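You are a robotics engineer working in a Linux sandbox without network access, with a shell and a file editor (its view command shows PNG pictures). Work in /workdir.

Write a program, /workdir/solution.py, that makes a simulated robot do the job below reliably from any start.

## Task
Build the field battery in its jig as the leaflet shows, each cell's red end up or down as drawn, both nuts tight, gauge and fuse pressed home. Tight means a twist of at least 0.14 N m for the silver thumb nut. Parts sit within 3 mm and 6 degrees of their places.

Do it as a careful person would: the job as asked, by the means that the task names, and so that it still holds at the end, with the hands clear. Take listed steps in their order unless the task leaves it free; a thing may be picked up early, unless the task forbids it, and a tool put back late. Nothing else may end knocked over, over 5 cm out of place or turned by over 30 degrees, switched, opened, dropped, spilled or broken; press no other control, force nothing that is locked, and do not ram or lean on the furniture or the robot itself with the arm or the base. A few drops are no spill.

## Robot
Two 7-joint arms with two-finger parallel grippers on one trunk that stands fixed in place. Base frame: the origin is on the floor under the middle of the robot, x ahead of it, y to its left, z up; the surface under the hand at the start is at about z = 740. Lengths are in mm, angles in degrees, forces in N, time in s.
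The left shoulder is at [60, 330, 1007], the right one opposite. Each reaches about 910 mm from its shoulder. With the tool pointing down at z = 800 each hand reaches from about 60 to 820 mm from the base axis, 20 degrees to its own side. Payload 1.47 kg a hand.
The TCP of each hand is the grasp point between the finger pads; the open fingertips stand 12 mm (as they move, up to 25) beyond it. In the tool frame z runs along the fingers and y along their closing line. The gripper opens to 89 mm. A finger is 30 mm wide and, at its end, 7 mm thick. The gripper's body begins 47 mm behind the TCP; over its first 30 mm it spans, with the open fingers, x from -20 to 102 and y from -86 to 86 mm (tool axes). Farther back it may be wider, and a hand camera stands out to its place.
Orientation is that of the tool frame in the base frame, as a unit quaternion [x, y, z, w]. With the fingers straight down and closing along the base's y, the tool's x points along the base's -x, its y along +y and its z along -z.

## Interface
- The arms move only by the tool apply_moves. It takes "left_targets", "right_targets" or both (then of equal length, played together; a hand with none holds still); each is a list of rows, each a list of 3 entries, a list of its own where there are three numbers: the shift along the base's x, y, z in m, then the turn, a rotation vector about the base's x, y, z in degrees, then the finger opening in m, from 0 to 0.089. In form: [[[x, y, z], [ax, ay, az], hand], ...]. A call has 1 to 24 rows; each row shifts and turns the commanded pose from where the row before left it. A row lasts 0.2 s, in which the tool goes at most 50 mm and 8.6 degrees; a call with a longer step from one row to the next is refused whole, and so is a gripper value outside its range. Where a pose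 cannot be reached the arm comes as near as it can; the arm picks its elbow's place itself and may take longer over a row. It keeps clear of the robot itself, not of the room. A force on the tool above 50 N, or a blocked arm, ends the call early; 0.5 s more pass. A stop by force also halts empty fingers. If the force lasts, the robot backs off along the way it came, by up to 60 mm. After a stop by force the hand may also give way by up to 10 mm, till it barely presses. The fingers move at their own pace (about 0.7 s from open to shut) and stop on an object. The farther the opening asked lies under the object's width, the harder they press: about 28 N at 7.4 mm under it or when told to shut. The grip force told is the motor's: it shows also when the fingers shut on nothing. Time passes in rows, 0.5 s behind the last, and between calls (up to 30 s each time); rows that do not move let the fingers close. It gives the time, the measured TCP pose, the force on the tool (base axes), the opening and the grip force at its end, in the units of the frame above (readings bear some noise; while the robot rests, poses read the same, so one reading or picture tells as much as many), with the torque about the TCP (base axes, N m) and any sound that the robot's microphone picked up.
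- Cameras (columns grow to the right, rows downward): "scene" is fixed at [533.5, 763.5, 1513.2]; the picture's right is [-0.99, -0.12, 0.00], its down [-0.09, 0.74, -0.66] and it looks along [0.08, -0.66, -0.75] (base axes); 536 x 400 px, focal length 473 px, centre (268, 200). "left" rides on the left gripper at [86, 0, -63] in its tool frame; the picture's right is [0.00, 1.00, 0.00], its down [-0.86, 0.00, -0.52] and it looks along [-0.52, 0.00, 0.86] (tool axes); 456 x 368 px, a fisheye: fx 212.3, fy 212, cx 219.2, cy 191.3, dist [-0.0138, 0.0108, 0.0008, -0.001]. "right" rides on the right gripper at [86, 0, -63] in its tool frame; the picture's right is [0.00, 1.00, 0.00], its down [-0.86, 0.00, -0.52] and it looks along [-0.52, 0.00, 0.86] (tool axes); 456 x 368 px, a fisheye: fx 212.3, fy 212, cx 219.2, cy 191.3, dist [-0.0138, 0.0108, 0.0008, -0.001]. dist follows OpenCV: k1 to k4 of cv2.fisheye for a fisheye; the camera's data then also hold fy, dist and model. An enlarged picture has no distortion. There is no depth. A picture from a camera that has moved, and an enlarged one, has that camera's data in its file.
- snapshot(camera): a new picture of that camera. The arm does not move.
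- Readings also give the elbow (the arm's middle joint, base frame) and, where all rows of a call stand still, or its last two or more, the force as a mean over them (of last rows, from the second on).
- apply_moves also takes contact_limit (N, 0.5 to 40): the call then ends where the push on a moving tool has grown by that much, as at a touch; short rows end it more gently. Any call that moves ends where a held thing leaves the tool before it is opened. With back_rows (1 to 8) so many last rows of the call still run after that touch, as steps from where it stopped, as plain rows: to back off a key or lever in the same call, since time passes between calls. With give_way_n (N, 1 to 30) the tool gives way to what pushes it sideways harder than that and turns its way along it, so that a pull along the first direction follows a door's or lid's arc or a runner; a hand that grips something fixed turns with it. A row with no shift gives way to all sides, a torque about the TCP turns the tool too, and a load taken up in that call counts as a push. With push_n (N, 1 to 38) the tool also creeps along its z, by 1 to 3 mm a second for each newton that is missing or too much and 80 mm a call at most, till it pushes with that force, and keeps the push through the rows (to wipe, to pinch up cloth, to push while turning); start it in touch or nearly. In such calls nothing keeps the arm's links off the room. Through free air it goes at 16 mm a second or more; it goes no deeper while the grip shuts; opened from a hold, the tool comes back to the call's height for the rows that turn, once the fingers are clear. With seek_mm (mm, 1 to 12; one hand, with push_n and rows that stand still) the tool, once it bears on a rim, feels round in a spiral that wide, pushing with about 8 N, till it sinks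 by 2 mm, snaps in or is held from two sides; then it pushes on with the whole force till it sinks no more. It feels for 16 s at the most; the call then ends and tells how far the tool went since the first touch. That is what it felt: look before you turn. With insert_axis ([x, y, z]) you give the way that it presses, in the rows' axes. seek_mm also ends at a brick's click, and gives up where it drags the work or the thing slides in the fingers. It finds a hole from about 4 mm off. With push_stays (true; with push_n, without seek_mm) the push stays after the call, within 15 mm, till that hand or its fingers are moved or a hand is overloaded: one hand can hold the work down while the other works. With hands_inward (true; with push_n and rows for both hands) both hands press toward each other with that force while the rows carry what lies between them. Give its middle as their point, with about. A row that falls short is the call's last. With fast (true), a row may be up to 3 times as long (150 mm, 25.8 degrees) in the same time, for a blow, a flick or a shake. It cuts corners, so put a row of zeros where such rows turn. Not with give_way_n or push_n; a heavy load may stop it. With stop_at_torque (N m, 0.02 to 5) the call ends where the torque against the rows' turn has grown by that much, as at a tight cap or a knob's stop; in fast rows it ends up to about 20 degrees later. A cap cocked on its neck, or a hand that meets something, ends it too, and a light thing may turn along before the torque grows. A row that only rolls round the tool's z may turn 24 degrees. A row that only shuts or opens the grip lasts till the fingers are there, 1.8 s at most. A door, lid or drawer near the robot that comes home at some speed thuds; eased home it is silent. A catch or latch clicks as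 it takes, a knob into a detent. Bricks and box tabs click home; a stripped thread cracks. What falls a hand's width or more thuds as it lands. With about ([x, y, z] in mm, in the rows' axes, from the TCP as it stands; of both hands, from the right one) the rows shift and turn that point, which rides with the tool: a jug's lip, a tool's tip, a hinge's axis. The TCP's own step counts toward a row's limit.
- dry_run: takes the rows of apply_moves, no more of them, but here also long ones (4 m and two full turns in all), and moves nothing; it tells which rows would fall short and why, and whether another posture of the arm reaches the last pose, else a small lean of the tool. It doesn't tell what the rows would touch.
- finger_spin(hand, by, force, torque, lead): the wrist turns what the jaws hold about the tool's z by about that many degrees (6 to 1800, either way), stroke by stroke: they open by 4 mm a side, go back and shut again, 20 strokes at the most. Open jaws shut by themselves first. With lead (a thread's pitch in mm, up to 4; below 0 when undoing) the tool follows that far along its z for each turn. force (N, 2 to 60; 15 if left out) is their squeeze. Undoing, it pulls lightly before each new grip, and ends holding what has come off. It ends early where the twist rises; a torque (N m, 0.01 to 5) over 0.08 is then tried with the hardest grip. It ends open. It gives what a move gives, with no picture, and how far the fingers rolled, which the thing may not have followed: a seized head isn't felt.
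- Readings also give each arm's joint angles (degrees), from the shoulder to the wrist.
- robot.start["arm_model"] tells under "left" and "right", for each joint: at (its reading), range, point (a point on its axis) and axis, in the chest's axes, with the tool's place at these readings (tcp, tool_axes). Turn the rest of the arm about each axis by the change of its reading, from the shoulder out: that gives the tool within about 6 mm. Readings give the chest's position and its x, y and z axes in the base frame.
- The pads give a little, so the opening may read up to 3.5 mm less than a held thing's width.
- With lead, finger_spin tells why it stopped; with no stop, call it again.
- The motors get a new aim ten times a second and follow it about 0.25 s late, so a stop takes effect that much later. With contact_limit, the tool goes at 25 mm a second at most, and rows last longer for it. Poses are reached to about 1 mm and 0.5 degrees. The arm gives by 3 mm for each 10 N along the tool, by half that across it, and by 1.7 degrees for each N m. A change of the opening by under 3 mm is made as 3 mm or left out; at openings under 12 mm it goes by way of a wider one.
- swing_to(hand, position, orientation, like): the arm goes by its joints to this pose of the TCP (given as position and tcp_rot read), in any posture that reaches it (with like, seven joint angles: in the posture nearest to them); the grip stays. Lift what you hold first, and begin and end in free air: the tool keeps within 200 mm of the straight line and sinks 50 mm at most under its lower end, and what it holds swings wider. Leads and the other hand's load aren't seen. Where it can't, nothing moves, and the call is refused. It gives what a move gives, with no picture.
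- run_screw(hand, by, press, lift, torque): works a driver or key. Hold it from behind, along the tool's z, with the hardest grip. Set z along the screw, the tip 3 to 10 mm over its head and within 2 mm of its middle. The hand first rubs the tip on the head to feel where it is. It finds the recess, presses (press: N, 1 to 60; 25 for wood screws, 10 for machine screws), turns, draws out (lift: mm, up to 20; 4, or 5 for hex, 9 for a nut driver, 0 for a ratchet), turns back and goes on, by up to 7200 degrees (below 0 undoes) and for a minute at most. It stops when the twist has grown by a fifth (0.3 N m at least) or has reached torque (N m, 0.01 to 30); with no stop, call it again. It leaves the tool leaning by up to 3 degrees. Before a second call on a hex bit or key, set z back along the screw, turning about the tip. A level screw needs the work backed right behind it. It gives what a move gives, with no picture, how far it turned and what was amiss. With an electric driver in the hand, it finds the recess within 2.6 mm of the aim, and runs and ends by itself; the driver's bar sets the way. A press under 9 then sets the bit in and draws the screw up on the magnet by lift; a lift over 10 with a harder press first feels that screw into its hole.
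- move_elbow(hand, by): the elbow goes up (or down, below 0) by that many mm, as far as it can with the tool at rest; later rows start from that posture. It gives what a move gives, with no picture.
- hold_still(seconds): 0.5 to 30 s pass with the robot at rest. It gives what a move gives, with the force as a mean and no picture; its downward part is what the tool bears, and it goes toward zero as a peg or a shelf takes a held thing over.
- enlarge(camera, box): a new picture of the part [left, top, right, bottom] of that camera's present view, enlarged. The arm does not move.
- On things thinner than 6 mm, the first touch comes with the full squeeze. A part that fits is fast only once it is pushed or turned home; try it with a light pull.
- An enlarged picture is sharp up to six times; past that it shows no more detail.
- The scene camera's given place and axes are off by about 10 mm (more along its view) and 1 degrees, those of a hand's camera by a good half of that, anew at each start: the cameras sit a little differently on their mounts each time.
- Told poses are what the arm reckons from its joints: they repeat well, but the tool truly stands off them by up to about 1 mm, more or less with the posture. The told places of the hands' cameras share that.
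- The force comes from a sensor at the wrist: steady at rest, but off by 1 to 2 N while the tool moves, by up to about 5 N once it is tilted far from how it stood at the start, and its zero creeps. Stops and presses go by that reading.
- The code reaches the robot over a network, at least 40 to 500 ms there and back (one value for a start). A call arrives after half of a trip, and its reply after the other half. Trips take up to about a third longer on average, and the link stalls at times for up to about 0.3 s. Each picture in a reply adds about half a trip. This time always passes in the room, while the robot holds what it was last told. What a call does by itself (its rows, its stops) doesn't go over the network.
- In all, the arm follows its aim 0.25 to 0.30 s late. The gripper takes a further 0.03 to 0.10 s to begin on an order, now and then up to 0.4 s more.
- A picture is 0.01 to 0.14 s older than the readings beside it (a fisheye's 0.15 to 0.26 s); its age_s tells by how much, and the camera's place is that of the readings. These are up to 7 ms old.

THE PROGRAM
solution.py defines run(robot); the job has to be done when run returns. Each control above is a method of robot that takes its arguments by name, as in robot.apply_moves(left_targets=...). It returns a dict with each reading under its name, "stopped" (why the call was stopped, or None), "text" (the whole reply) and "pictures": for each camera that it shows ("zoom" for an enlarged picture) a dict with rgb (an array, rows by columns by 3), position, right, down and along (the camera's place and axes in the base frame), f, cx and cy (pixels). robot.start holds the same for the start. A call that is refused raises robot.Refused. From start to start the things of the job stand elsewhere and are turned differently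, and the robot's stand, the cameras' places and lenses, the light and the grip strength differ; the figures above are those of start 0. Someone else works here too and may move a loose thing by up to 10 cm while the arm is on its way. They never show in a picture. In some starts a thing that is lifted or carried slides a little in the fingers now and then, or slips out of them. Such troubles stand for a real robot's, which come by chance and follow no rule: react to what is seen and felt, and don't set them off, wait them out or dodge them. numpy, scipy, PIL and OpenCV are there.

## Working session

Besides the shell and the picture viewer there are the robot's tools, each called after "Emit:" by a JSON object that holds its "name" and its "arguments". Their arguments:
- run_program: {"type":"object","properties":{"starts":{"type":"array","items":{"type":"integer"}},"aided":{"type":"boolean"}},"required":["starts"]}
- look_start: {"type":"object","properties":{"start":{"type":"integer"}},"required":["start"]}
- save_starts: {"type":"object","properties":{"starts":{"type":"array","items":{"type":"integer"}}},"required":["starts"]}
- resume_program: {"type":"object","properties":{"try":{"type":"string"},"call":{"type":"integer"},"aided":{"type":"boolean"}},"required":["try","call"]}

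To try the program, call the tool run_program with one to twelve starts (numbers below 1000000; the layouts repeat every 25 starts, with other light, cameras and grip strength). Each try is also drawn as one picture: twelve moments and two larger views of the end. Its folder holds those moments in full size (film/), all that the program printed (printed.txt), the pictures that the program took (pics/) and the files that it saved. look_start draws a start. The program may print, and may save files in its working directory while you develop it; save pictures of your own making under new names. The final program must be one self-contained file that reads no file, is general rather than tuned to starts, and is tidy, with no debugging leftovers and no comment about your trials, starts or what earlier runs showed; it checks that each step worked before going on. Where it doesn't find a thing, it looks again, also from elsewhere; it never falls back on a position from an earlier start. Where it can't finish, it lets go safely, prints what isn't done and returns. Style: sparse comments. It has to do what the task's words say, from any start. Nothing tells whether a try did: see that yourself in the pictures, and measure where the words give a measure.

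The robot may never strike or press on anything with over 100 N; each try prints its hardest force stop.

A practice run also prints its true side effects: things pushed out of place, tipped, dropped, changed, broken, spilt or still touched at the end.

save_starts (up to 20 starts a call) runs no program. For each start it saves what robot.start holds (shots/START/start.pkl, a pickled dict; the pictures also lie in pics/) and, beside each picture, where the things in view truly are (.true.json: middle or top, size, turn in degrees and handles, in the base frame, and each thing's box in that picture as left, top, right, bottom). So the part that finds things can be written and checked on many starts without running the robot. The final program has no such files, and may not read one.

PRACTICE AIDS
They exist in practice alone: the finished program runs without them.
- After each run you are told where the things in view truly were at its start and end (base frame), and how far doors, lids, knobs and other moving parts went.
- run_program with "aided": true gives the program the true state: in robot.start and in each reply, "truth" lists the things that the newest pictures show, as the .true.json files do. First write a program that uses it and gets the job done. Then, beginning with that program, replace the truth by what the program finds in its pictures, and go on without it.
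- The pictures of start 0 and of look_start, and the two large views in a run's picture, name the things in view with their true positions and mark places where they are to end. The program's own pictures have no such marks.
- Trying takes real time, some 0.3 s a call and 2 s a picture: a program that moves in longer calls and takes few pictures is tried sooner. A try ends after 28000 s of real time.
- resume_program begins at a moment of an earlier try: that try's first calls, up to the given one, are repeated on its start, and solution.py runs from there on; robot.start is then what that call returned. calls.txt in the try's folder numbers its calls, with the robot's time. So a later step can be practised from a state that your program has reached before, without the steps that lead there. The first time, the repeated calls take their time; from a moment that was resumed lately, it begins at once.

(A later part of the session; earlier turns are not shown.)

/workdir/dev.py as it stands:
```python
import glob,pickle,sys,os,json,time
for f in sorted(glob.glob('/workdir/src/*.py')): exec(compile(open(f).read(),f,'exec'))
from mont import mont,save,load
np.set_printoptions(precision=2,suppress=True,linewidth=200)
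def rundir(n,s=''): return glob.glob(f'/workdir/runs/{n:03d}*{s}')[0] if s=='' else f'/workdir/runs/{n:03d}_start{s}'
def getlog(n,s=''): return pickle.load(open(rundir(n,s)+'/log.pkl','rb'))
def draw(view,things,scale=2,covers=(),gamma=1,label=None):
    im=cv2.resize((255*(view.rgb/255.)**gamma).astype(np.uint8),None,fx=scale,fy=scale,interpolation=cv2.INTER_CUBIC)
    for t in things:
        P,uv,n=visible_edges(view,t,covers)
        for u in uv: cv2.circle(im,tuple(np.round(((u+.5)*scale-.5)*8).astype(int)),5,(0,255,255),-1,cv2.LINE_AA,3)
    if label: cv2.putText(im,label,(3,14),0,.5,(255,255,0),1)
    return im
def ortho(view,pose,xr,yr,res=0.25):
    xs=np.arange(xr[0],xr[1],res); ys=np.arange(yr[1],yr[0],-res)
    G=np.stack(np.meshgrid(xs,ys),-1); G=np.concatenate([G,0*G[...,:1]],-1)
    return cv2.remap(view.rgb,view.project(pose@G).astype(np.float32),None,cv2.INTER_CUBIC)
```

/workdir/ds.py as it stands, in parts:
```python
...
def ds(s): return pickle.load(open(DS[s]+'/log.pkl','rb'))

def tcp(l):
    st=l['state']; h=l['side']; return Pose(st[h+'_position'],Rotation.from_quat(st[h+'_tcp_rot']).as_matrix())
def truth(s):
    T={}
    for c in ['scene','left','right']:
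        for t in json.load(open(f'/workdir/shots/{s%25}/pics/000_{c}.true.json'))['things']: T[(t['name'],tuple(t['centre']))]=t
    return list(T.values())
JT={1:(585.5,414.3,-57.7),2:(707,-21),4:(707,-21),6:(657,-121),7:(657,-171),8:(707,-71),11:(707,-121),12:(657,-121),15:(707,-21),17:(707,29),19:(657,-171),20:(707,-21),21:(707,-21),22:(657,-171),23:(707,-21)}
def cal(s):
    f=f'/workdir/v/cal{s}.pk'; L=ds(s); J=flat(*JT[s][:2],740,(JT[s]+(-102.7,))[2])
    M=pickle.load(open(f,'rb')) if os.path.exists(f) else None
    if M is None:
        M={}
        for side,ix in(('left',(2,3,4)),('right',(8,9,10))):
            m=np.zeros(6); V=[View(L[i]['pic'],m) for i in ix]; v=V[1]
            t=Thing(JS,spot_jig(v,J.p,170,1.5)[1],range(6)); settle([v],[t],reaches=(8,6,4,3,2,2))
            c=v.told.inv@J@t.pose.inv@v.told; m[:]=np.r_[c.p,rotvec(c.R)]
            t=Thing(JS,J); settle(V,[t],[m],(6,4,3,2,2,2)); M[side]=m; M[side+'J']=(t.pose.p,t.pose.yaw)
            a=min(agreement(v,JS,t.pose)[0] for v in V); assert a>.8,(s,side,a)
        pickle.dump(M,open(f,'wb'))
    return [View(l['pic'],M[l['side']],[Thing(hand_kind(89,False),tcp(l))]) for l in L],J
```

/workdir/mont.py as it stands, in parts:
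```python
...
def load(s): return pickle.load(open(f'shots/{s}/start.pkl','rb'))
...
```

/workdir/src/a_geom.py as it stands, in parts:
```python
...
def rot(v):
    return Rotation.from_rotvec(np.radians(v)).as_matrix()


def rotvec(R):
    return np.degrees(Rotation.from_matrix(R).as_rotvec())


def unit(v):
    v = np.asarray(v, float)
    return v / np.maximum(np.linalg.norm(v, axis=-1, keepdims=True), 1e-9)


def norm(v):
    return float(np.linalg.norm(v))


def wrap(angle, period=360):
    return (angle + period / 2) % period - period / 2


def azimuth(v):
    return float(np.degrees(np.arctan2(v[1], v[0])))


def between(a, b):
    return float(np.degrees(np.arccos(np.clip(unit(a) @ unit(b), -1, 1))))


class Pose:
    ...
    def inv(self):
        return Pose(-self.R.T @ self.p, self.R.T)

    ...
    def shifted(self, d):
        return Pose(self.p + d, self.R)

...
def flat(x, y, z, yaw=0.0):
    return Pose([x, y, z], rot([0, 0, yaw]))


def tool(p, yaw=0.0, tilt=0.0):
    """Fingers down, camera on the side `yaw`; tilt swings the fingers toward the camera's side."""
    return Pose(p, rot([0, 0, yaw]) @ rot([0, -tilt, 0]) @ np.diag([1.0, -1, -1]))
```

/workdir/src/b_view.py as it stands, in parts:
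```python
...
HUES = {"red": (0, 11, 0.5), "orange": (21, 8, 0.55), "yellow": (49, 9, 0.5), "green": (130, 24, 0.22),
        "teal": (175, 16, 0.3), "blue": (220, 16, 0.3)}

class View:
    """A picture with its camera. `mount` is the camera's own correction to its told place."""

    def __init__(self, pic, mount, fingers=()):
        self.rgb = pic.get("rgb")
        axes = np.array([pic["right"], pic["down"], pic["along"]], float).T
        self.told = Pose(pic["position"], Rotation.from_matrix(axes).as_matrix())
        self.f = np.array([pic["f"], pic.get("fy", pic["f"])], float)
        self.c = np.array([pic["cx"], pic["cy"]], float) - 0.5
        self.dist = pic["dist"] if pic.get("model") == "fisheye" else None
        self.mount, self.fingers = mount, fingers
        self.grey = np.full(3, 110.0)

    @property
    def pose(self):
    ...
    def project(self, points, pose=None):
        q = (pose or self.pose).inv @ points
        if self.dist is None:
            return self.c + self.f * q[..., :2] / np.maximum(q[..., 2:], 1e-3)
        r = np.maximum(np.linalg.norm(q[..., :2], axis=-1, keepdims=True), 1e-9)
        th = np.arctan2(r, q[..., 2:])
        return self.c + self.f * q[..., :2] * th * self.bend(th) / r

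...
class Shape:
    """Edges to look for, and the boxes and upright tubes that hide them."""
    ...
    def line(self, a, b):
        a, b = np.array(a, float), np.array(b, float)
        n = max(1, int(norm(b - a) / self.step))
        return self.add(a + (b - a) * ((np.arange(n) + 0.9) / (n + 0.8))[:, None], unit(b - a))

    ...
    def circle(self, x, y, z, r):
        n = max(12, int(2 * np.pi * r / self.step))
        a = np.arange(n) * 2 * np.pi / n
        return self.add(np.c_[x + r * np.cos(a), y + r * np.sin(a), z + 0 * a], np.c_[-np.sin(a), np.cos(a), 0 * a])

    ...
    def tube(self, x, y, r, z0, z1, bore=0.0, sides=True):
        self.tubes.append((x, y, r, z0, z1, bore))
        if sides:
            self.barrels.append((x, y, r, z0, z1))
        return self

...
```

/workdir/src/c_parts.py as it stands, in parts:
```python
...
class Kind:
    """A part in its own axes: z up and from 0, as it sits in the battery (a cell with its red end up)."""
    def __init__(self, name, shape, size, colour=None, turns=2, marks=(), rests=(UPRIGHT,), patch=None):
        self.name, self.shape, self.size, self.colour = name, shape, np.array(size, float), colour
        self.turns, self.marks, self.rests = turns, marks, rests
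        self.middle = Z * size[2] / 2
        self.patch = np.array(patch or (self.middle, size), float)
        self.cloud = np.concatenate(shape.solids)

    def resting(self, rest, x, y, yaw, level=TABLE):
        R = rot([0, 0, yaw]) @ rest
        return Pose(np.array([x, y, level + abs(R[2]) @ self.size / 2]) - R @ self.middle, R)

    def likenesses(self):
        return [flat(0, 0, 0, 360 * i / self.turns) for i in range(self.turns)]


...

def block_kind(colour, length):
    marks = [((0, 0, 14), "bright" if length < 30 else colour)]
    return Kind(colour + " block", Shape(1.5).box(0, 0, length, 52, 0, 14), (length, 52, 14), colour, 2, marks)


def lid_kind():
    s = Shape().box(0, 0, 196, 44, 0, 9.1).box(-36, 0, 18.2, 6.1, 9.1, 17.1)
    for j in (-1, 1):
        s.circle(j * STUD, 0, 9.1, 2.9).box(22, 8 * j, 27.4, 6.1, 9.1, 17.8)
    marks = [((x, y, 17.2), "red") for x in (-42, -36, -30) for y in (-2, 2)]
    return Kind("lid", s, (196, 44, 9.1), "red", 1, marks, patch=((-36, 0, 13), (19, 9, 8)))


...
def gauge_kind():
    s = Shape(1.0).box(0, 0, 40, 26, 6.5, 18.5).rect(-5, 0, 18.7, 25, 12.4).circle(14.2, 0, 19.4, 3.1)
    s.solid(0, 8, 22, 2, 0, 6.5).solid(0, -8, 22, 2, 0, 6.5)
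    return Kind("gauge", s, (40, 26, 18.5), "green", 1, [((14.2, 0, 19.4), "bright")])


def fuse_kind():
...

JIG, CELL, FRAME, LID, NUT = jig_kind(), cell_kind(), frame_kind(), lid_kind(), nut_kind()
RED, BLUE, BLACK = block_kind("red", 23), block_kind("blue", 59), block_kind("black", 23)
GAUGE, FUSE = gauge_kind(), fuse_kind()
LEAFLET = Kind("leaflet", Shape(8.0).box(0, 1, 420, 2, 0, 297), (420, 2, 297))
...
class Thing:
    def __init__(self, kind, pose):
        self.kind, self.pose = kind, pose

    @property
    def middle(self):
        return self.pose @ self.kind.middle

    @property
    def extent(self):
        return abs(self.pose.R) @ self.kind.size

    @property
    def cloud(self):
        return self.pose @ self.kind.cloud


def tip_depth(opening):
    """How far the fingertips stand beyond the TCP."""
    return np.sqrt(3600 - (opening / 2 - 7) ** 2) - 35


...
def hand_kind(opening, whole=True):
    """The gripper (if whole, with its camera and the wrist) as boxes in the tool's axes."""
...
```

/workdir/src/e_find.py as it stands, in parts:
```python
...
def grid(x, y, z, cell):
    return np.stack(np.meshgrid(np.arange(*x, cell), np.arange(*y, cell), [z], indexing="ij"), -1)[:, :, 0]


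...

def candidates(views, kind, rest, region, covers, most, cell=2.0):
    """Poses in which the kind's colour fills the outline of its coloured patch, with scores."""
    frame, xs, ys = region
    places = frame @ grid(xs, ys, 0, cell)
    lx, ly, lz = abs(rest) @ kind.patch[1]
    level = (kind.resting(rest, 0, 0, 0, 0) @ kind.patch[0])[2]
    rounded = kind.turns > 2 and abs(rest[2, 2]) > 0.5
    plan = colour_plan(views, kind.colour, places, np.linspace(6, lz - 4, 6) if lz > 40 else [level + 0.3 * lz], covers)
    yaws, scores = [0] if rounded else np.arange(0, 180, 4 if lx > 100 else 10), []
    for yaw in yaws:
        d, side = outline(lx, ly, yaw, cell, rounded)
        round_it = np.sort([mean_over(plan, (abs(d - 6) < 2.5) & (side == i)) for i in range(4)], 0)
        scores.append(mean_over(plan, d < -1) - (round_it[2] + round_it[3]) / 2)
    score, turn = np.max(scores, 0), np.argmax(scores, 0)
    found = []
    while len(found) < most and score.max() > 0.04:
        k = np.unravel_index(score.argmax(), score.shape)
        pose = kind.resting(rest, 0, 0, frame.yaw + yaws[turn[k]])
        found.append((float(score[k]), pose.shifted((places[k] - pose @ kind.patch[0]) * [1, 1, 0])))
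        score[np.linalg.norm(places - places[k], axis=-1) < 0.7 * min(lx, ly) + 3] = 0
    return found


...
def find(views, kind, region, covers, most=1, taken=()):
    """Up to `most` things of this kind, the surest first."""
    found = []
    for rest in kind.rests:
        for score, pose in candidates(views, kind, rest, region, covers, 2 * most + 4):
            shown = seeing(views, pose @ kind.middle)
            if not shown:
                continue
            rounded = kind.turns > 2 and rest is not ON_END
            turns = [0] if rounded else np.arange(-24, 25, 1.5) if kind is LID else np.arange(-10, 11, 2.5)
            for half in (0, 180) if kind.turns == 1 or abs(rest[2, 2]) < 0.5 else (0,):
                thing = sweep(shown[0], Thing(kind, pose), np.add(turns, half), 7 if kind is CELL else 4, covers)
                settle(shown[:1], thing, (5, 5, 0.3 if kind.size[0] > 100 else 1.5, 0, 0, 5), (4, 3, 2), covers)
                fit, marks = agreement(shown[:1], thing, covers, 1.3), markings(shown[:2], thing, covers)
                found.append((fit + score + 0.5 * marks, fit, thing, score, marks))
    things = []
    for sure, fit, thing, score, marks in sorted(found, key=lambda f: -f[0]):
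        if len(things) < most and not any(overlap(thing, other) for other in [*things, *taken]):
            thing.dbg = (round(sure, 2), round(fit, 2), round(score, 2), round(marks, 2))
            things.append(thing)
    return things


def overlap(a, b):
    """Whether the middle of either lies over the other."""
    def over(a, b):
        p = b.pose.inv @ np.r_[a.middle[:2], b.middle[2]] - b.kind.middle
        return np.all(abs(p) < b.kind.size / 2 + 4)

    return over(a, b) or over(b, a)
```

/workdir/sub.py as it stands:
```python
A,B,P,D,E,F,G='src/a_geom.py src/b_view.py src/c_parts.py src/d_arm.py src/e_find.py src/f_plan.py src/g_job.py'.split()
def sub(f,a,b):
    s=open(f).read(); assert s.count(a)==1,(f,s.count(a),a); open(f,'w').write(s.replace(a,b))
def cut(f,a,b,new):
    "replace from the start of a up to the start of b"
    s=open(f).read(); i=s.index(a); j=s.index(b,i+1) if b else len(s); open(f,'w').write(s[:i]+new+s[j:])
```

View /workdir/v/z.png

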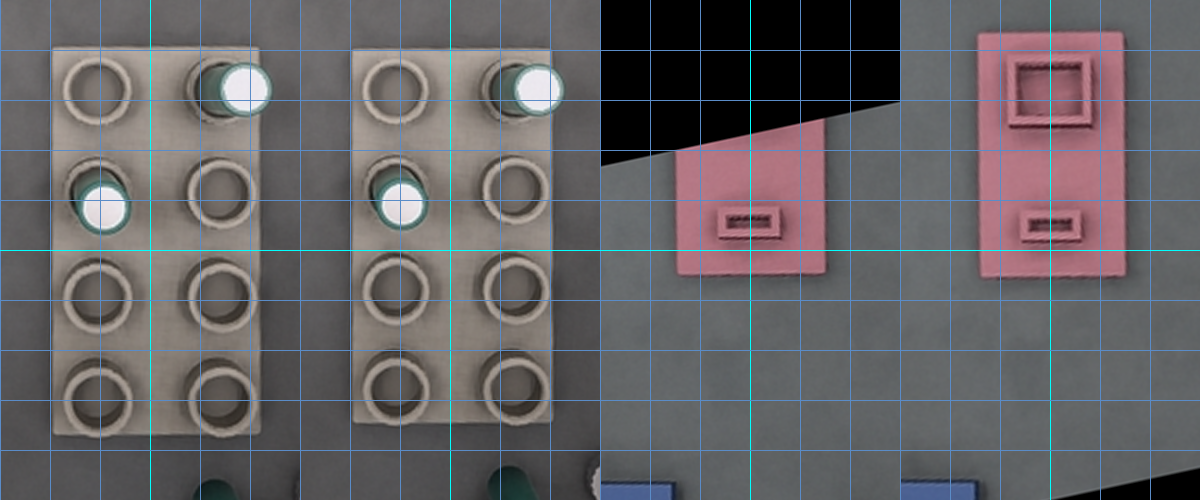

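```bash
cd /workdir && python - <<'EOF'
from sub import *
sub(P,'''JIG, CELL,''','''def rack_kind():
    s = Shape().box(0, 0, 83, 155, 0, 6)
    for x in (-24, 24):
        for y in (-60, -20, 20, 60):
            s.circle(x, y, 21, 13).circle(x, y, 21, 10.5).tube(x, y, 13, 6, 21, 10.5, False)
    return Kind("rack", s, (83, 155, 6), "bright")


def tray_kind():
    s = Shape().box(0, 0, 60, 100, 0, 4).box(0, 25, 33, 29, 4, 12).box(0, -29, 25, 13, 4, 12)
    return Kind("tray", s, (60, 100, 4), "pink", 1)


JIG, CELL,''')
sub(P,"GAUGE, FUSE = gauge_kind(), fuse_kind()","GAUGE, FUSE, RACK, TRAY = gauge_kind(), fuse_kind(), rack_kind(), tray_kind()")
cut(P,"def block_kind","def lid_kind",'''def block_kind(colour, length):
    s, size = Shape(1.5).box(0, 0, length, 52, 0, 14), (length, 52, 14)
    marks = [((x, y, 14), colour) for x in (-7, 7) for y in (-16, 16)] + [((0, y, 14), "bright") for y in (-3, 3) if length < 30]
    if colour == "black":
        return Kind("black block", s, size, "bright", 2, marks, patch=((0, 0, 14), (10, 5, 0)))
    return Kind(colour + " block", s, size, colour, 2, marks)


''')
sub(P,'''        self.cloud =''','''        self.low, self.high = (np.array([f(s, 0) for s in shape.solids]) for f in (np.min, np.max))
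        self.cloud =''')
sub(P,'''    @property
    def cloud(self):
        return self.pose @ self.kind.cloud
''','''    @property
    def cloud(self):
        return self.pose @ self.kind.cloud

    @property
    def bottom(self):
        k = self.kind
        return self.pose.p[2] + np.minimum(k.low * self.pose.R[2], k.high * self.pose.R[2]).sum(1).min()

    def gap(self, points, far=25.0):
        """Distance from this thing's boxes to the nearest of the points."""
        low, high, p = self.kind.low, self.kind.high, self.pose.inv @ points
        p = p[np.all((p > low.min(0) - far) & (p < high.max(0) + far), 1), None]
        return min(far, np.sqrt((np.maximum(low - p, p - high).clip(0) ** 2).sum(-1).min(initial=far ** 2)))
''')
sub(B,'''"blue": (220, 16, 0.3)}''','''"blue": (220, 16, 0.3), "pink": (347, 10, 0.22)}''')
cut(E,"def candidates(","    frame, xs",'''def candidates(views, kind, rest, region, covers, taken, most, cell=2.0):
    """Poses in which the kind's colour fills the outline of its coloured patch, with scores."""
''')
sub(E,'''        found.append((float(score[k]), pose.shifted((places[k] - pose @ kind.patch[0]) * [1, 1, 0])))
        score[np.linalg.norm(places - places[k], axis=-1) < 0.7 * min(lx, ly) + 3] = 0
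''','''        pose = pose.shifted((places[k] - pose @ kind.patch[0]) * [1, 1, 0])
        if not any(overlap(Thing(kind, pose), other) for other in taken):
            found.append((float(score[k]), pose))
        score[np.linalg.norm(places - places[k], axis=-1) < min(20, 0.5 * min(lx, ly) + 7)] = 0
''')
sub(E,"candidates(views, kind, rest, region, covers, 2 * most + 4)","candidates(views, kind, rest, region, covers, taken, 2 * most + (8 if kind is BLACK else 3))")
sub(E,"np.arange(-24, 25, 1.5) if kind is LID else np.arange(-10, 11, 2.5)","np.arange(-30, 31, 1.5) if kind in (LID, BLACK) else np.arange(-10, 11, 2.5)")
sub(E,"7 if kind is CELL else 4","7 if kind in (CELL, BLACK) else 4")
EOF
cat > src/d_arm.py <<'EOF'

# ---------------------------------------------------------------- the arms

OPEN = 89.0
REACH = 642.0
CAMERA = Pose([86.2, 0, -63.1], rot([0, -31.1, 0]) @ rot([0, 0, 90]))


class Trouble(Exception):
    pass


class Link:
    """Passes calls to the robot and keeps the newest readings."""

    def __init__(self, robot):
        self.robot, self.state = robot, dict(robot.start)

    def call(self, name, **arguments):
        try:
            reply = getattr(self.robot, name)(**arguments)
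        except self.robot.Refused as refusal:
            raise Trouble(f"{name} was refused: {refusal}")
        if "left_position" in reply:
            self.state = reply
        return reply


class Arm:
    def __init__(self, link, side):
        self.link, self.side = link, side
        self.sign = 1 if side == "left" else -1
        start = link.robot.start
        model = start["arm_model"][side]
        chest = Pose(start["chest position"], Rotation.from_matrix(np.array(start["chest axes"]).T).as_matrix())
        self.q_ref = np.array(model["at"])
        self.low, self.high = np.array(model["range"]).T
        self.points, self.axes = chest @ model["point"], unit(np.array(model["axis"]) @ chest.R.T)
        self.tcp_ref = chest @ Pose(model["tcp"], Rotation.from_matrix(np.array(model["tool_axes"]).T).as_matrix())
        self.shoulder = self.points[0]
        self.mount, self.lens = np.zeros(6), start["pictures"][side]
        self.opening = OPEN
        self.load, self.hold = None, None

    def reading(self, name):
        return np.array(self.link.state[f"{self.side}_{name}"], float)

    @property
    def pose(self):
        return Pose(self.reading("position"), Rotation.from_quat(self.reading("tcp_rot")).as_matrix())

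    @property
    def width(self):
        return float(self.reading("gripper_width"))

    @property
    def force(self):
        return self.reading("wrist_force")

    def forward(self, q):
        turns = Rotation.from_rotvec(self.axes * np.radians(q - self.q_ref)[:, None]).as_matrix()
        R, t, points, axes = np.eye(3), np.zeros(3), np.empty((7, 3)), np.empty((7, 3))
        for i in range(7):
            points[i], axes[i] = R @ self.points[i] + t, R @ self.axes[i]
            t = t + R @ (self.points[i] - turns[i] @ self.points[i])
            R = R @ turns[i]
        return Pose(t, R) @ self.tcp_ref, points, axes

    def stretch(self, pose):
        """Least distance from the shoulder to the wrist's centre; the arm is straight at 649."""
        s = pose.inv @ self.shoulder + [0, 0, 247]
        return float(np.hypot(np.hypot(s[0], s[1]) - 76, s[2]))

    def attitude(self, pose):
        """The tool's lean from the vertical (a rotation vector), and its twist from camera-outward."""
        lean = unit(np.cross(-Z, pose.R[:, 2])) * between(-Z, pose.R[:, 2])
        return lean, wrap(azimuth(rot(-lean) @ pose.R[:, 0]) - azimuth(pose.p - self.shoulder))

    def within_reach(self, pose):
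        return 230 < self.stretch(pose) < REACH and abs(self.attitude(pose)[1]) < 160

    def posture(self, pose):
        """Joint angles with the elbow up that reach the pose, or None."""
        heading = azimuth(pose.p - 247 * pose.R[:, 2] - self.shoulder)
        lean = np.degrees(np.arcsin(np.clip(pose.R[:, 2] @ rot([0, 0, heading]) @ X, -1, 1)))
        liked = np.array([-self.sign * heading, 20, 0, 95, 0, 65 - lean, -self.sign * self.attitude(pose)[1]])
        q = liked.copy()
        for i in range(40):
            now, points, axes = self.forward(q)
            error = np.r_[(pose.p - now.p) / 300, np.radians(rotvec(pose.R @ now.R.T))]
            if i > 8 and norm(error) < 1e-3:
                return q
            J = np.r_[np.cross(axes, now.p - points).T / 300, axes.T]
            Ji = J.T @ np.linalg.inv(J @ J.T + 1e-4 * np.eye(6))
            step = np.degrees(Ji @ error) + (i < 8) * 0.4 * (np.eye(7) - Ji @ J) @ (liked - q)
            q = np.clip(q + step * min(1, 25 / max(abs(step).max(), 1e-9)), self.low + 10, self.high - 10)
        return None

    def glide(self, a, b):
        """Poses on the way from a to b that never wind the wrist past its end."""
        (lean_a, twist_a), (lean_b, twist_b) = self.attitude(a), self.attitude(b)
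        head_a, head_b = azimuth(a.p - self.shoulder), azimuth(b.p - self.shoulder)
        turn = twist_b - twist_a + wrap(head_b - head_a)
        n = int(max(norm(b.p - a.p) / 40, np.hypot(norm(lean_b - lean_a), turn) / 7.5)) + 1
        return [Pose(a.p + s * (b.p - a.p), rot(lean_a + s * (lean_b - lean_a)) @ tool(a.p, head_a + twist_a + s * turn).R)
                for s in np.arange(1, n + 1) / n]

    def rows(self, path, step=45.0, turn=8.4):
        rows, at = [], self.pose
        for goal in path:
            d, w = goal.p - at.p, rotvec(goal.R @ at.R.T)
            n = int(max(norm(d) / step, norm(w) / turn)) + 1
            rows += [[(d / n / 1000).tolist(), (w / n).tolist(), self.opening / 1000]] * n
            at = goal
        return rows

    def still(self, n):
        return [[[0, 0, 0], [0, 0, 0], self.opening / 1000]] * n

    def play(self, rows, **options):
        for i in range(0, len(rows), 24):
            reply = self.link.call("apply_moves", **{self.side + "_targets": rows[i:i + 24]}, **options)
            if reply["stopped"]:
                break
        return reply

    def move(self, *path, step=45.0, rest=0, **options):
        return self.play(self.rows(path, step) + self.still(rest), **options)

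    def at(self, pose, within=3.0):
        return norm(self.pose.p - pose.p) < within and norm(rotvec(self.pose.R @ pose.R.T)) < within

    def grip(self, opening):
        self.opening = float(np.clip(opening, 0, OPEN))
        return self.play(self.still(1))

    def swing(self, pose):
        q = self.posture(pose)
        like = {} if q is None else {"like": q.tolist()}
        return self.link.call("swing_to", hand=self.side, position=pose.p.tolist(),
                              orientation=Rotation.from_matrix(pose.R).as_quat().tolist(), **like)

    def view(self, picture):
        return View(picture, self.pose @ CAMERA, self.mount, [Thing(hand_kind(round(self.width + 1), False), self.pose)])

    def snapshot(self):
        return self.view(self.link.call("snapshot", camera=self.side)["pictures"][self.side])

    def zoom(self, points, margin=6):
        """An enlarged picture that holds these points as far as the camera sees them."""
        h, w = self.lens["rgb"].shape[:2]
        uv = np.clip(self.view(self.lens).project(np.atleast_2d(points)), 20, [w - 20, h - 20])
        middle, half = (uv.min(0) + uv.max(0)) / 2, np.maximum((uv.max(0) - uv.min(0)) / 2 + margin, 35)
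        box = np.clip(np.r_[middle - half, middle + half], 0, [w, h, w, h])
        return self.view(self.link.call("enlarge", camera=self.side, box=[int(round(b)) for b in box])["pictures"]["zoom"])
EOF
python - <<'EOF'
from sub import *
cut(B,"    def __init__(self, pic,","        self.f =",'''    def __init__(self, pic, told, mount, fingers):
        self.rgb, self.told = pic["rgb"], told
''')
cut(B,"        self.mount, self.fingers","    @property",'''        self.mount, self.fingers = mount, fingers
        self.grey = np.full(3, 110.0)

''')
s=open('ds.py').read()
s=s.replace("V=[View(L[i]['pic'],m) for i in ix]","V=[mk(L[i],m) for i in ix]").replace("View(l['pic'],M[l['side']],[Thing(hand_kind(89,False),tcp(l))])","mk(l,M[l['side']])")
s+='''
def mk(l,m):
    p=l['pic']; return View(p,Pose(p['position'],Rotation.from_matrix(np.array([p['right'],p['down'],p['along']]).T).as_matrix()),m,[Thing(hand_kind(89,False),tcp(l))])
'''
open('ds.py','w').write(s)
EOF
python - <<'EOF'
from ds import *
print(rotvec(CAMERA.R))
class R: start=load(20)
a=[Arm(Link(R),s) for s in('left','right')]
for l in ds(20)[2:5]+ds(20)[8:11]:
    arm=a[l['side']=='right']; print(arm.posture(tcp(l)),np.array(l['state'][l['side']+'_joint angles']),round(arm.attitude(tcp(l))[1]))
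EOF
```

```text
[-24.37 -24.37  87.58]
None [30.4 26.2 -0.8 88.3  0.3 55.3 99.9] 100
[29.62 26.43  0.13 87.75  0.32 55.89 -0.11] [28.3 26.3  1.8 88.  -0.7 55.7  0.5] 0
None [  30.7   26.2   -1.1   88.2    0.6   55.5 -100.2] -100
None [ 27.6  25.5   1.8  89.2  -0.9  55.4 -99.4] 100
[29.18 25.41 -0.08 89.38 -0.11 55.16  0.11] [29.  25.4  0.2 89.4 -0.2 55.   0.1] 0
None [30.5 25.5 -1.7 89.2  1.  55.3 99.5] -100
```

```bash
cd /workdir && sed -i 's/65 - lean, -self.sign \* self.attitude/65 - lean, self.sign * self.attitude/' src/d_arm.py && cat > src/f_plan.py <<'EOF'

# ---------------------------------------------------------------- planning grasps

TRAVEL = TABLE + 128
PAD = grid((-15.5, 16), (0, 1), 0, 1.0) + np.arange(-30, 0.1)[:, None] * Z
NEVER = float("inf")


def hand(pose, opening):
    return Thing(hand_kind(round(opening)), pose)


def stands_round(thing):
    return thing.kind.turns > 2 and abs(thing.pose.R[2, 2]) > 0.7


class Grasp:
    """`hold` is the tool's pose in the part's axes."""

    def __init__(self, hold, width, cost):
        self.hold, self.width, self.cost = hold, width, cost


def grasps(thing):
    """Ways to pinch the thing as it lies, with the tool leaning about the fingers' closing line."""
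    kind, pose, found = thing.kind, thing.pose, []
    up = int(abs(pose.R[2]).argmax())
    height, level = kind.size[up], [i for i in range(3) if i != up]
    depths = {min(height - 1.0, d) for d in (28, 21, 15, 11, 8)}
    offsets = (0, -9, 9, -12, 12, -15, 15, -18, 18) if up != 2 else (0,)
    for i, j in [level] if stands_round(thing) else [level, level[::-1]]:
        width = kind.size[i]
        for side in () if width > 62 else (90,) if stands_round(thing) else (90, -90):
            yaw = azimuth(pose.R[:, i]) + side
            ahead = rot([0, 0, yaw]) @ X
            for tilt in range(-30, 71, 10):
                R = tool([0, 0, 0], yaw, tilt).R
                pad = (PAD.reshape(-1, 3) + Z * tip_depth(width)) @ R.T
                low = pad[:, 2].min()
                for depth in depths:
                    along = pad[pad[:, 2] < low + depth] @ ahead
                    for offset in offsets:
                        touch = along[abs(along - along.mean() + offset) < kind.size[j] / 2]
                        if len(touch) > 24:
                            p = thing.middle + ahead * (offset - along.mean()) + Z * (height / 2 - depth - low)
                            cost = 0.04 * abs(tilt) + 0.03 * abs(offset) + 25 / np.sqrt(len(touch)) + 0.5 * (tilt < 0)
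                            found.append(Grasp(pose.inv @ Pose(p, R), width, cost))
    return found


def raised(pose, part=None):
    """The pose straight above at which the hand, and the part it holds, clear the whole bench."""
    bottom = min(hand(pose, 20).bottom, NEVER if part is None else part.bottom)
    return pose.shifted(Z * max(25.0, TRAVEL - bottom))


class Station:
    """A place where a part is picked up or put down, and what stands round it."""

    def __init__(self, thing, others, likenesses, spare):
        self.thing, self.spare = thing, spare
        self.poses = [thing.pose @ turn for turn in likenesses]
        cloud = np.concatenate([other.cloud for other in others])
        self.cloud = cloud[np.linalg.norm(cloud - thing.middle, axis=1) < 330]
        self.bottom = thing.bottom

    def strain(self, arm, pose):
        if pose.R[2, 2] > 0.02 or arm.stretch(pose) > REACH or (pose @ CAMERA.p)[2] < self.thing.middle[2] + 40:
            return NEVER
        top = pose.shifted(Z * (TRAVEL - self.bottom))
        stretch, twist = max(arm.stretch(pose), arm.stretch(top)), arm.attitude(pose)[1]
        if stretch > REACH or arm.stretch(pose) < 260 or abs(twist) > 155:
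            return NEVER
        return 0.05 * max(0.0, stretch - 600) + (twist / 100) ** 2

    def crowding(self, pose, width):
        """What the nearness of other things costs, and the opening that goes with it."""
        floor = hand(pose, width).bottom - TABLE
        best = (NEVER, width)
        for spare, cost in zip(self.spare, (0, 0.7, 1.4)) if floor > 0.3 else ():
            opening = min(OPEN, width + 2 * spare)
            gap = hand(pose, width).gap(self.cloud, 10)
            for lift in (0, 20, 45):
                gap = min(gap, hand(pose.shifted(Z * lift), opening).gap(self.cloud, 10)) if gap > 0.4 else 0
            if gap > 0.4:
                best = min(best, (cost + 5 / gap - 0.5, opening))
            if gap > 6:
                break
        return best

    def options(self, arm, grasp):
        options = [(self.strain(arm, pose @ grasp.hold), k) for k, pose in enumerate(self.poses)]
        return sorted(option for option in options if option[0] < NEVER)

    def best(self, arm, grasp, options, limit):
        """The cheapest Stop for this grasp, if one costs less than the limit."""
        best = None
        for strain, k in options:
            if strain >= limit:
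                break
            pose = self.poses[k] @ grasp.hold
            cost, opening = self.crowding(pose, grasp.width)
            if strain + cost < limit and arm.posture(pose) is not None:
                best, limit = Stop(self.poses[k], opening, strain + cost), strain + cost
        return best


class Stop:
    """The part's pose at a station, in the turn that suits the hand, and how far the fingers open there."""

    def __init__(self, part, opening, cost):
        self.part, self.opening, self.cost = part, opening, cost


class Plan:
    def __init__(self, arm, grasp, stops):
        self.arm, self.grasp, self.stops = arm, grasp, stops
        self.cost = grasp.cost + sum(stop.cost for stop in stops)


def cheapest(arms, holds, stations, limit=30.0):
    """The best arm and grasp that serve all the stations."""
    ranked = []
    for arm in arms:
        for grasp in holds:
            options = []
            for station in stations:
                if all(options):
                    options.append(station.options(arm, grasp))
            if all(options):
                ranked.append((grasp.cost + sum(o[0][0] for o in options), arm, grasp, options))
    best = None
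    for least, arm, grasp, options in sorted(ranked, key=lambda r: r[0]):
        if least >= limit:
            break
        stops, slack = [], limit - least
        for station, choice in zip(stations, options):
            stop = station.best(arm, grasp, choice, slack + choice[0][0])
            if stop is None:
                break
            stops.append(stop)
            slack -= stop.cost - choice[0][0]
        else:
            best = Plan(arm, grasp, stops)
            limit = best.cost
    return best


def pick_station(thing, others):
    return Station(thing, others, thing.kind.likenesses() if stands_round(thing) else [Pose()], (8, 5, 3))


def place_station(thing, others):
    return Station(thing, others, thing.kind.likenesses(), (4, 2.2))


def meeting(giver, hold_a, taker, hold_b, point):
    """A pose of a cell in mid-air, and the taker's hold on it, that both hands reach without touching."""
    def ranked(arm, poses):
        costs = [(0.02 * norm(arm.attitude(p)[0]) + (arm.attitude(p)[1] / 90) ** 2 + 0.05 * max(0, arm.stretch(p) - 590), k)
                 for k, p in enumerate(poses) if arm.within_reach(p) and arm.stretch(p) > 300 and p.R[2, 2] < 0.2]
        return sorted(costs)[:6]

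    found, turns = [], CELL.likenesses()
    toward_giver = np.sign((hold_a.p - CELL.middle)[2])
    for swing in (-30, -15, 0, 15, 30):
        for pitch in (-20, 0, 20):
            R = rot([0, 0, giver.sign * toward_giver * 90 + swing]) @ rot([0, 90 + pitch, 0])
            poses = [Pose(point - R @ CELL.middle, R) @ turn for turn in turns]
            for cost_a, a in ranked(giver, [p @ hold_a for p in poses]):
                for cost_b, b in ranked(taker, [p @ hold_b for p in poses]):
                    found.append((cost_a + cost_b, poses[a], poses[b]))
    for _, a, b in sorted(found, key=lambda f: f[0])[:200]:
        giving, taking = hand(a @ hold_a, 34), hand(b @ hold_b, 34)
        if taking.gap(giving.cloud) > 7 and all(arm.posture(h.pose) is not None for arm, h in ((giver, giving), (taker, taking))):
            return a, b
    return None
EOF
cat > t12.py <<'EOF'
from ds import *
NAMES={'lithium cell':CELL,'orange frame':FRAME,'red contact block':RED,'blue contact block':BLUE,'black contact block':BLACK,'pack lid':LID,'silver thumb nut':NUT,'pack fuse':FUSE}
def things_of(T):
    out=[]
    for t in T:
        k=NAMES[t['name']]; rest=UPRIGHT if t['tilt']<30 else OVERTURNED if t['tilt']>150 else ON_SIDE if k is FUSE else ON_END
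        out.append(Thing(k,k.resting(rest,*t['centre'][:2],t['yaw'],t['foot_top_z'][0])))
    return out
def desc(p):
    if p is None: return 'NONE'
    P=[s.part@p.grasp.hold for s in p.stops]
    return f"{p.arm.side[0]}{p.cost:.1f}:"+'>'.join(f"t{norm(p.arm.attitude(q)[0]):.0f}w{p.arm.attitude(q)[1]:.0f}o{s.opening-p.grasp.width:.0f}" for q,s in zip(P,p.stops))
if __name__=='__main__':
  for s in map(int,sys.argv[1:]):
    class R: start=load(s)
    arms=[Arm(Link(R),x) for x in('left','right')]; J=flat(*JT[s][:2],740,(JT[s]+(-102.7,))[2])
    loose=things_of(truth(s)); fixed=[Thing(JIG,J),Thing(LEAFLET,J@Pose([10,132,0],rot([-30,0,0])))]
    seats=[(CELL,flat(x,y,8)) for x,y in CUPS[0:2]+CUPS[4:6]]+[(CELL,Pose([x,y,73],OVERTURNED)) for x,y in CUPS[2:4]+CUPS[6:8]]
    seats+=[(FRAME,flat(0,0,60)),(RED,flat(-54,0,73)),(BLUE,flat(0,0,73)),(BLACK,flat(54,0,73)),(LID,flat(0,0,87)),(NUT,flat(-86,0,96)),(NUT,flat(86,0,96)),(FUSE,flat(-36,0,97))]
    out=f'{s}'; t0=time.time()
    for k,seat in seats:
        goal=Thing(k,J@seat); c=[t for t in loose if t.kind is k]; c.sort(key=lambda t:(-round(t.pose.R[2,2]*goal.pose.R[2,2]),norm(t.middle-J.p))); t=c[0]; loose.remove(t)
        a,b=pick_station(t,fixed+loose),place_station(goal,fixed+loose)
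        p=cheapest(arms,grasps(t),[a,b])
        out+=f' {k.name[:4]} '+desc(p)
        if p is None:
            p=cheapest(arms,grasps(t),[a]); q=cheapest(arms,grasps(goal),[b]); out+=f'({desc(p)}|{desc(q)})'
        fixed.append(goal)
    print(out,round(time.time()-t0))
EOF
OMP_NUM_THREADS=1 python t12.py 20 & OMP_NUM_THREADS=1 python t12.py 1; wait
```

```text
1 cell l2.2:t10w-7o16>t10w-43o8 cell l4.3:t20w-4o16>t20w48o8 cell l1.2:t0w-5o16>t0w-21o8 cell l1.4:t0w-1o16>t0w26o8 cell l1.4:t0w3o16>t0w-54o8 cell l3.3:t0w-4o16>t0w-8o8 cell NONE(l1.1:t0w6o16|l1.7:t0w-62o8) cell NONE(l2.0:t10w-3o16|l3.3:t0w-1o8) fram l2.5:t0w-60o16>t0w-67o8 red  l5.9:t10w-16o16>t10w18o4 blue l6.6:t0w48o16>t0w-67o8 blac l6.3:t20w-17o16>t20w-62o8 lid l5.7:t10w-44o16>t10w-67o8 nut l2.7:t0w6o16>t0w-1o8 nut l2.7:t0w4o16>t0w1o8 fuse NONE(l5.3:t30w5o16|l3.1:t0w-70o8) 7
20 cell r2.9:t30w4o16>t30w19o8 cell l3.6:t40w6o16>t40w12o8 cell l2.4:t30w13o16>t30w2o8 cell l2.5:t20w-7o16>t20w18o8 cell r3.2:t30w-7o16>t30w52o8 cell l4.2:t20w0o16>t20w15o4 cell NONE(l1.1:t0w-4o16|r2.6:t10w41o8) cell NONE(l1.1:t0w4o16|r3.9:t10w-36o4) fram r3.2:t20w48o16>t20w52o8 red  l6.8:t20w45o16>t20w12o4 blue l6.9:t30w-43o16>t30w16o8 blac r7.3:t10w-44o16>t10w55o8 lid r6.4:t20w46o16>t20w52o8 nut l3.9:t10w-5o16>t10w-6o8 nut l4.7:t30w2o16>t30w-8o8 fuse r6.5:t0w-116o16>t90w-42o8 7
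```

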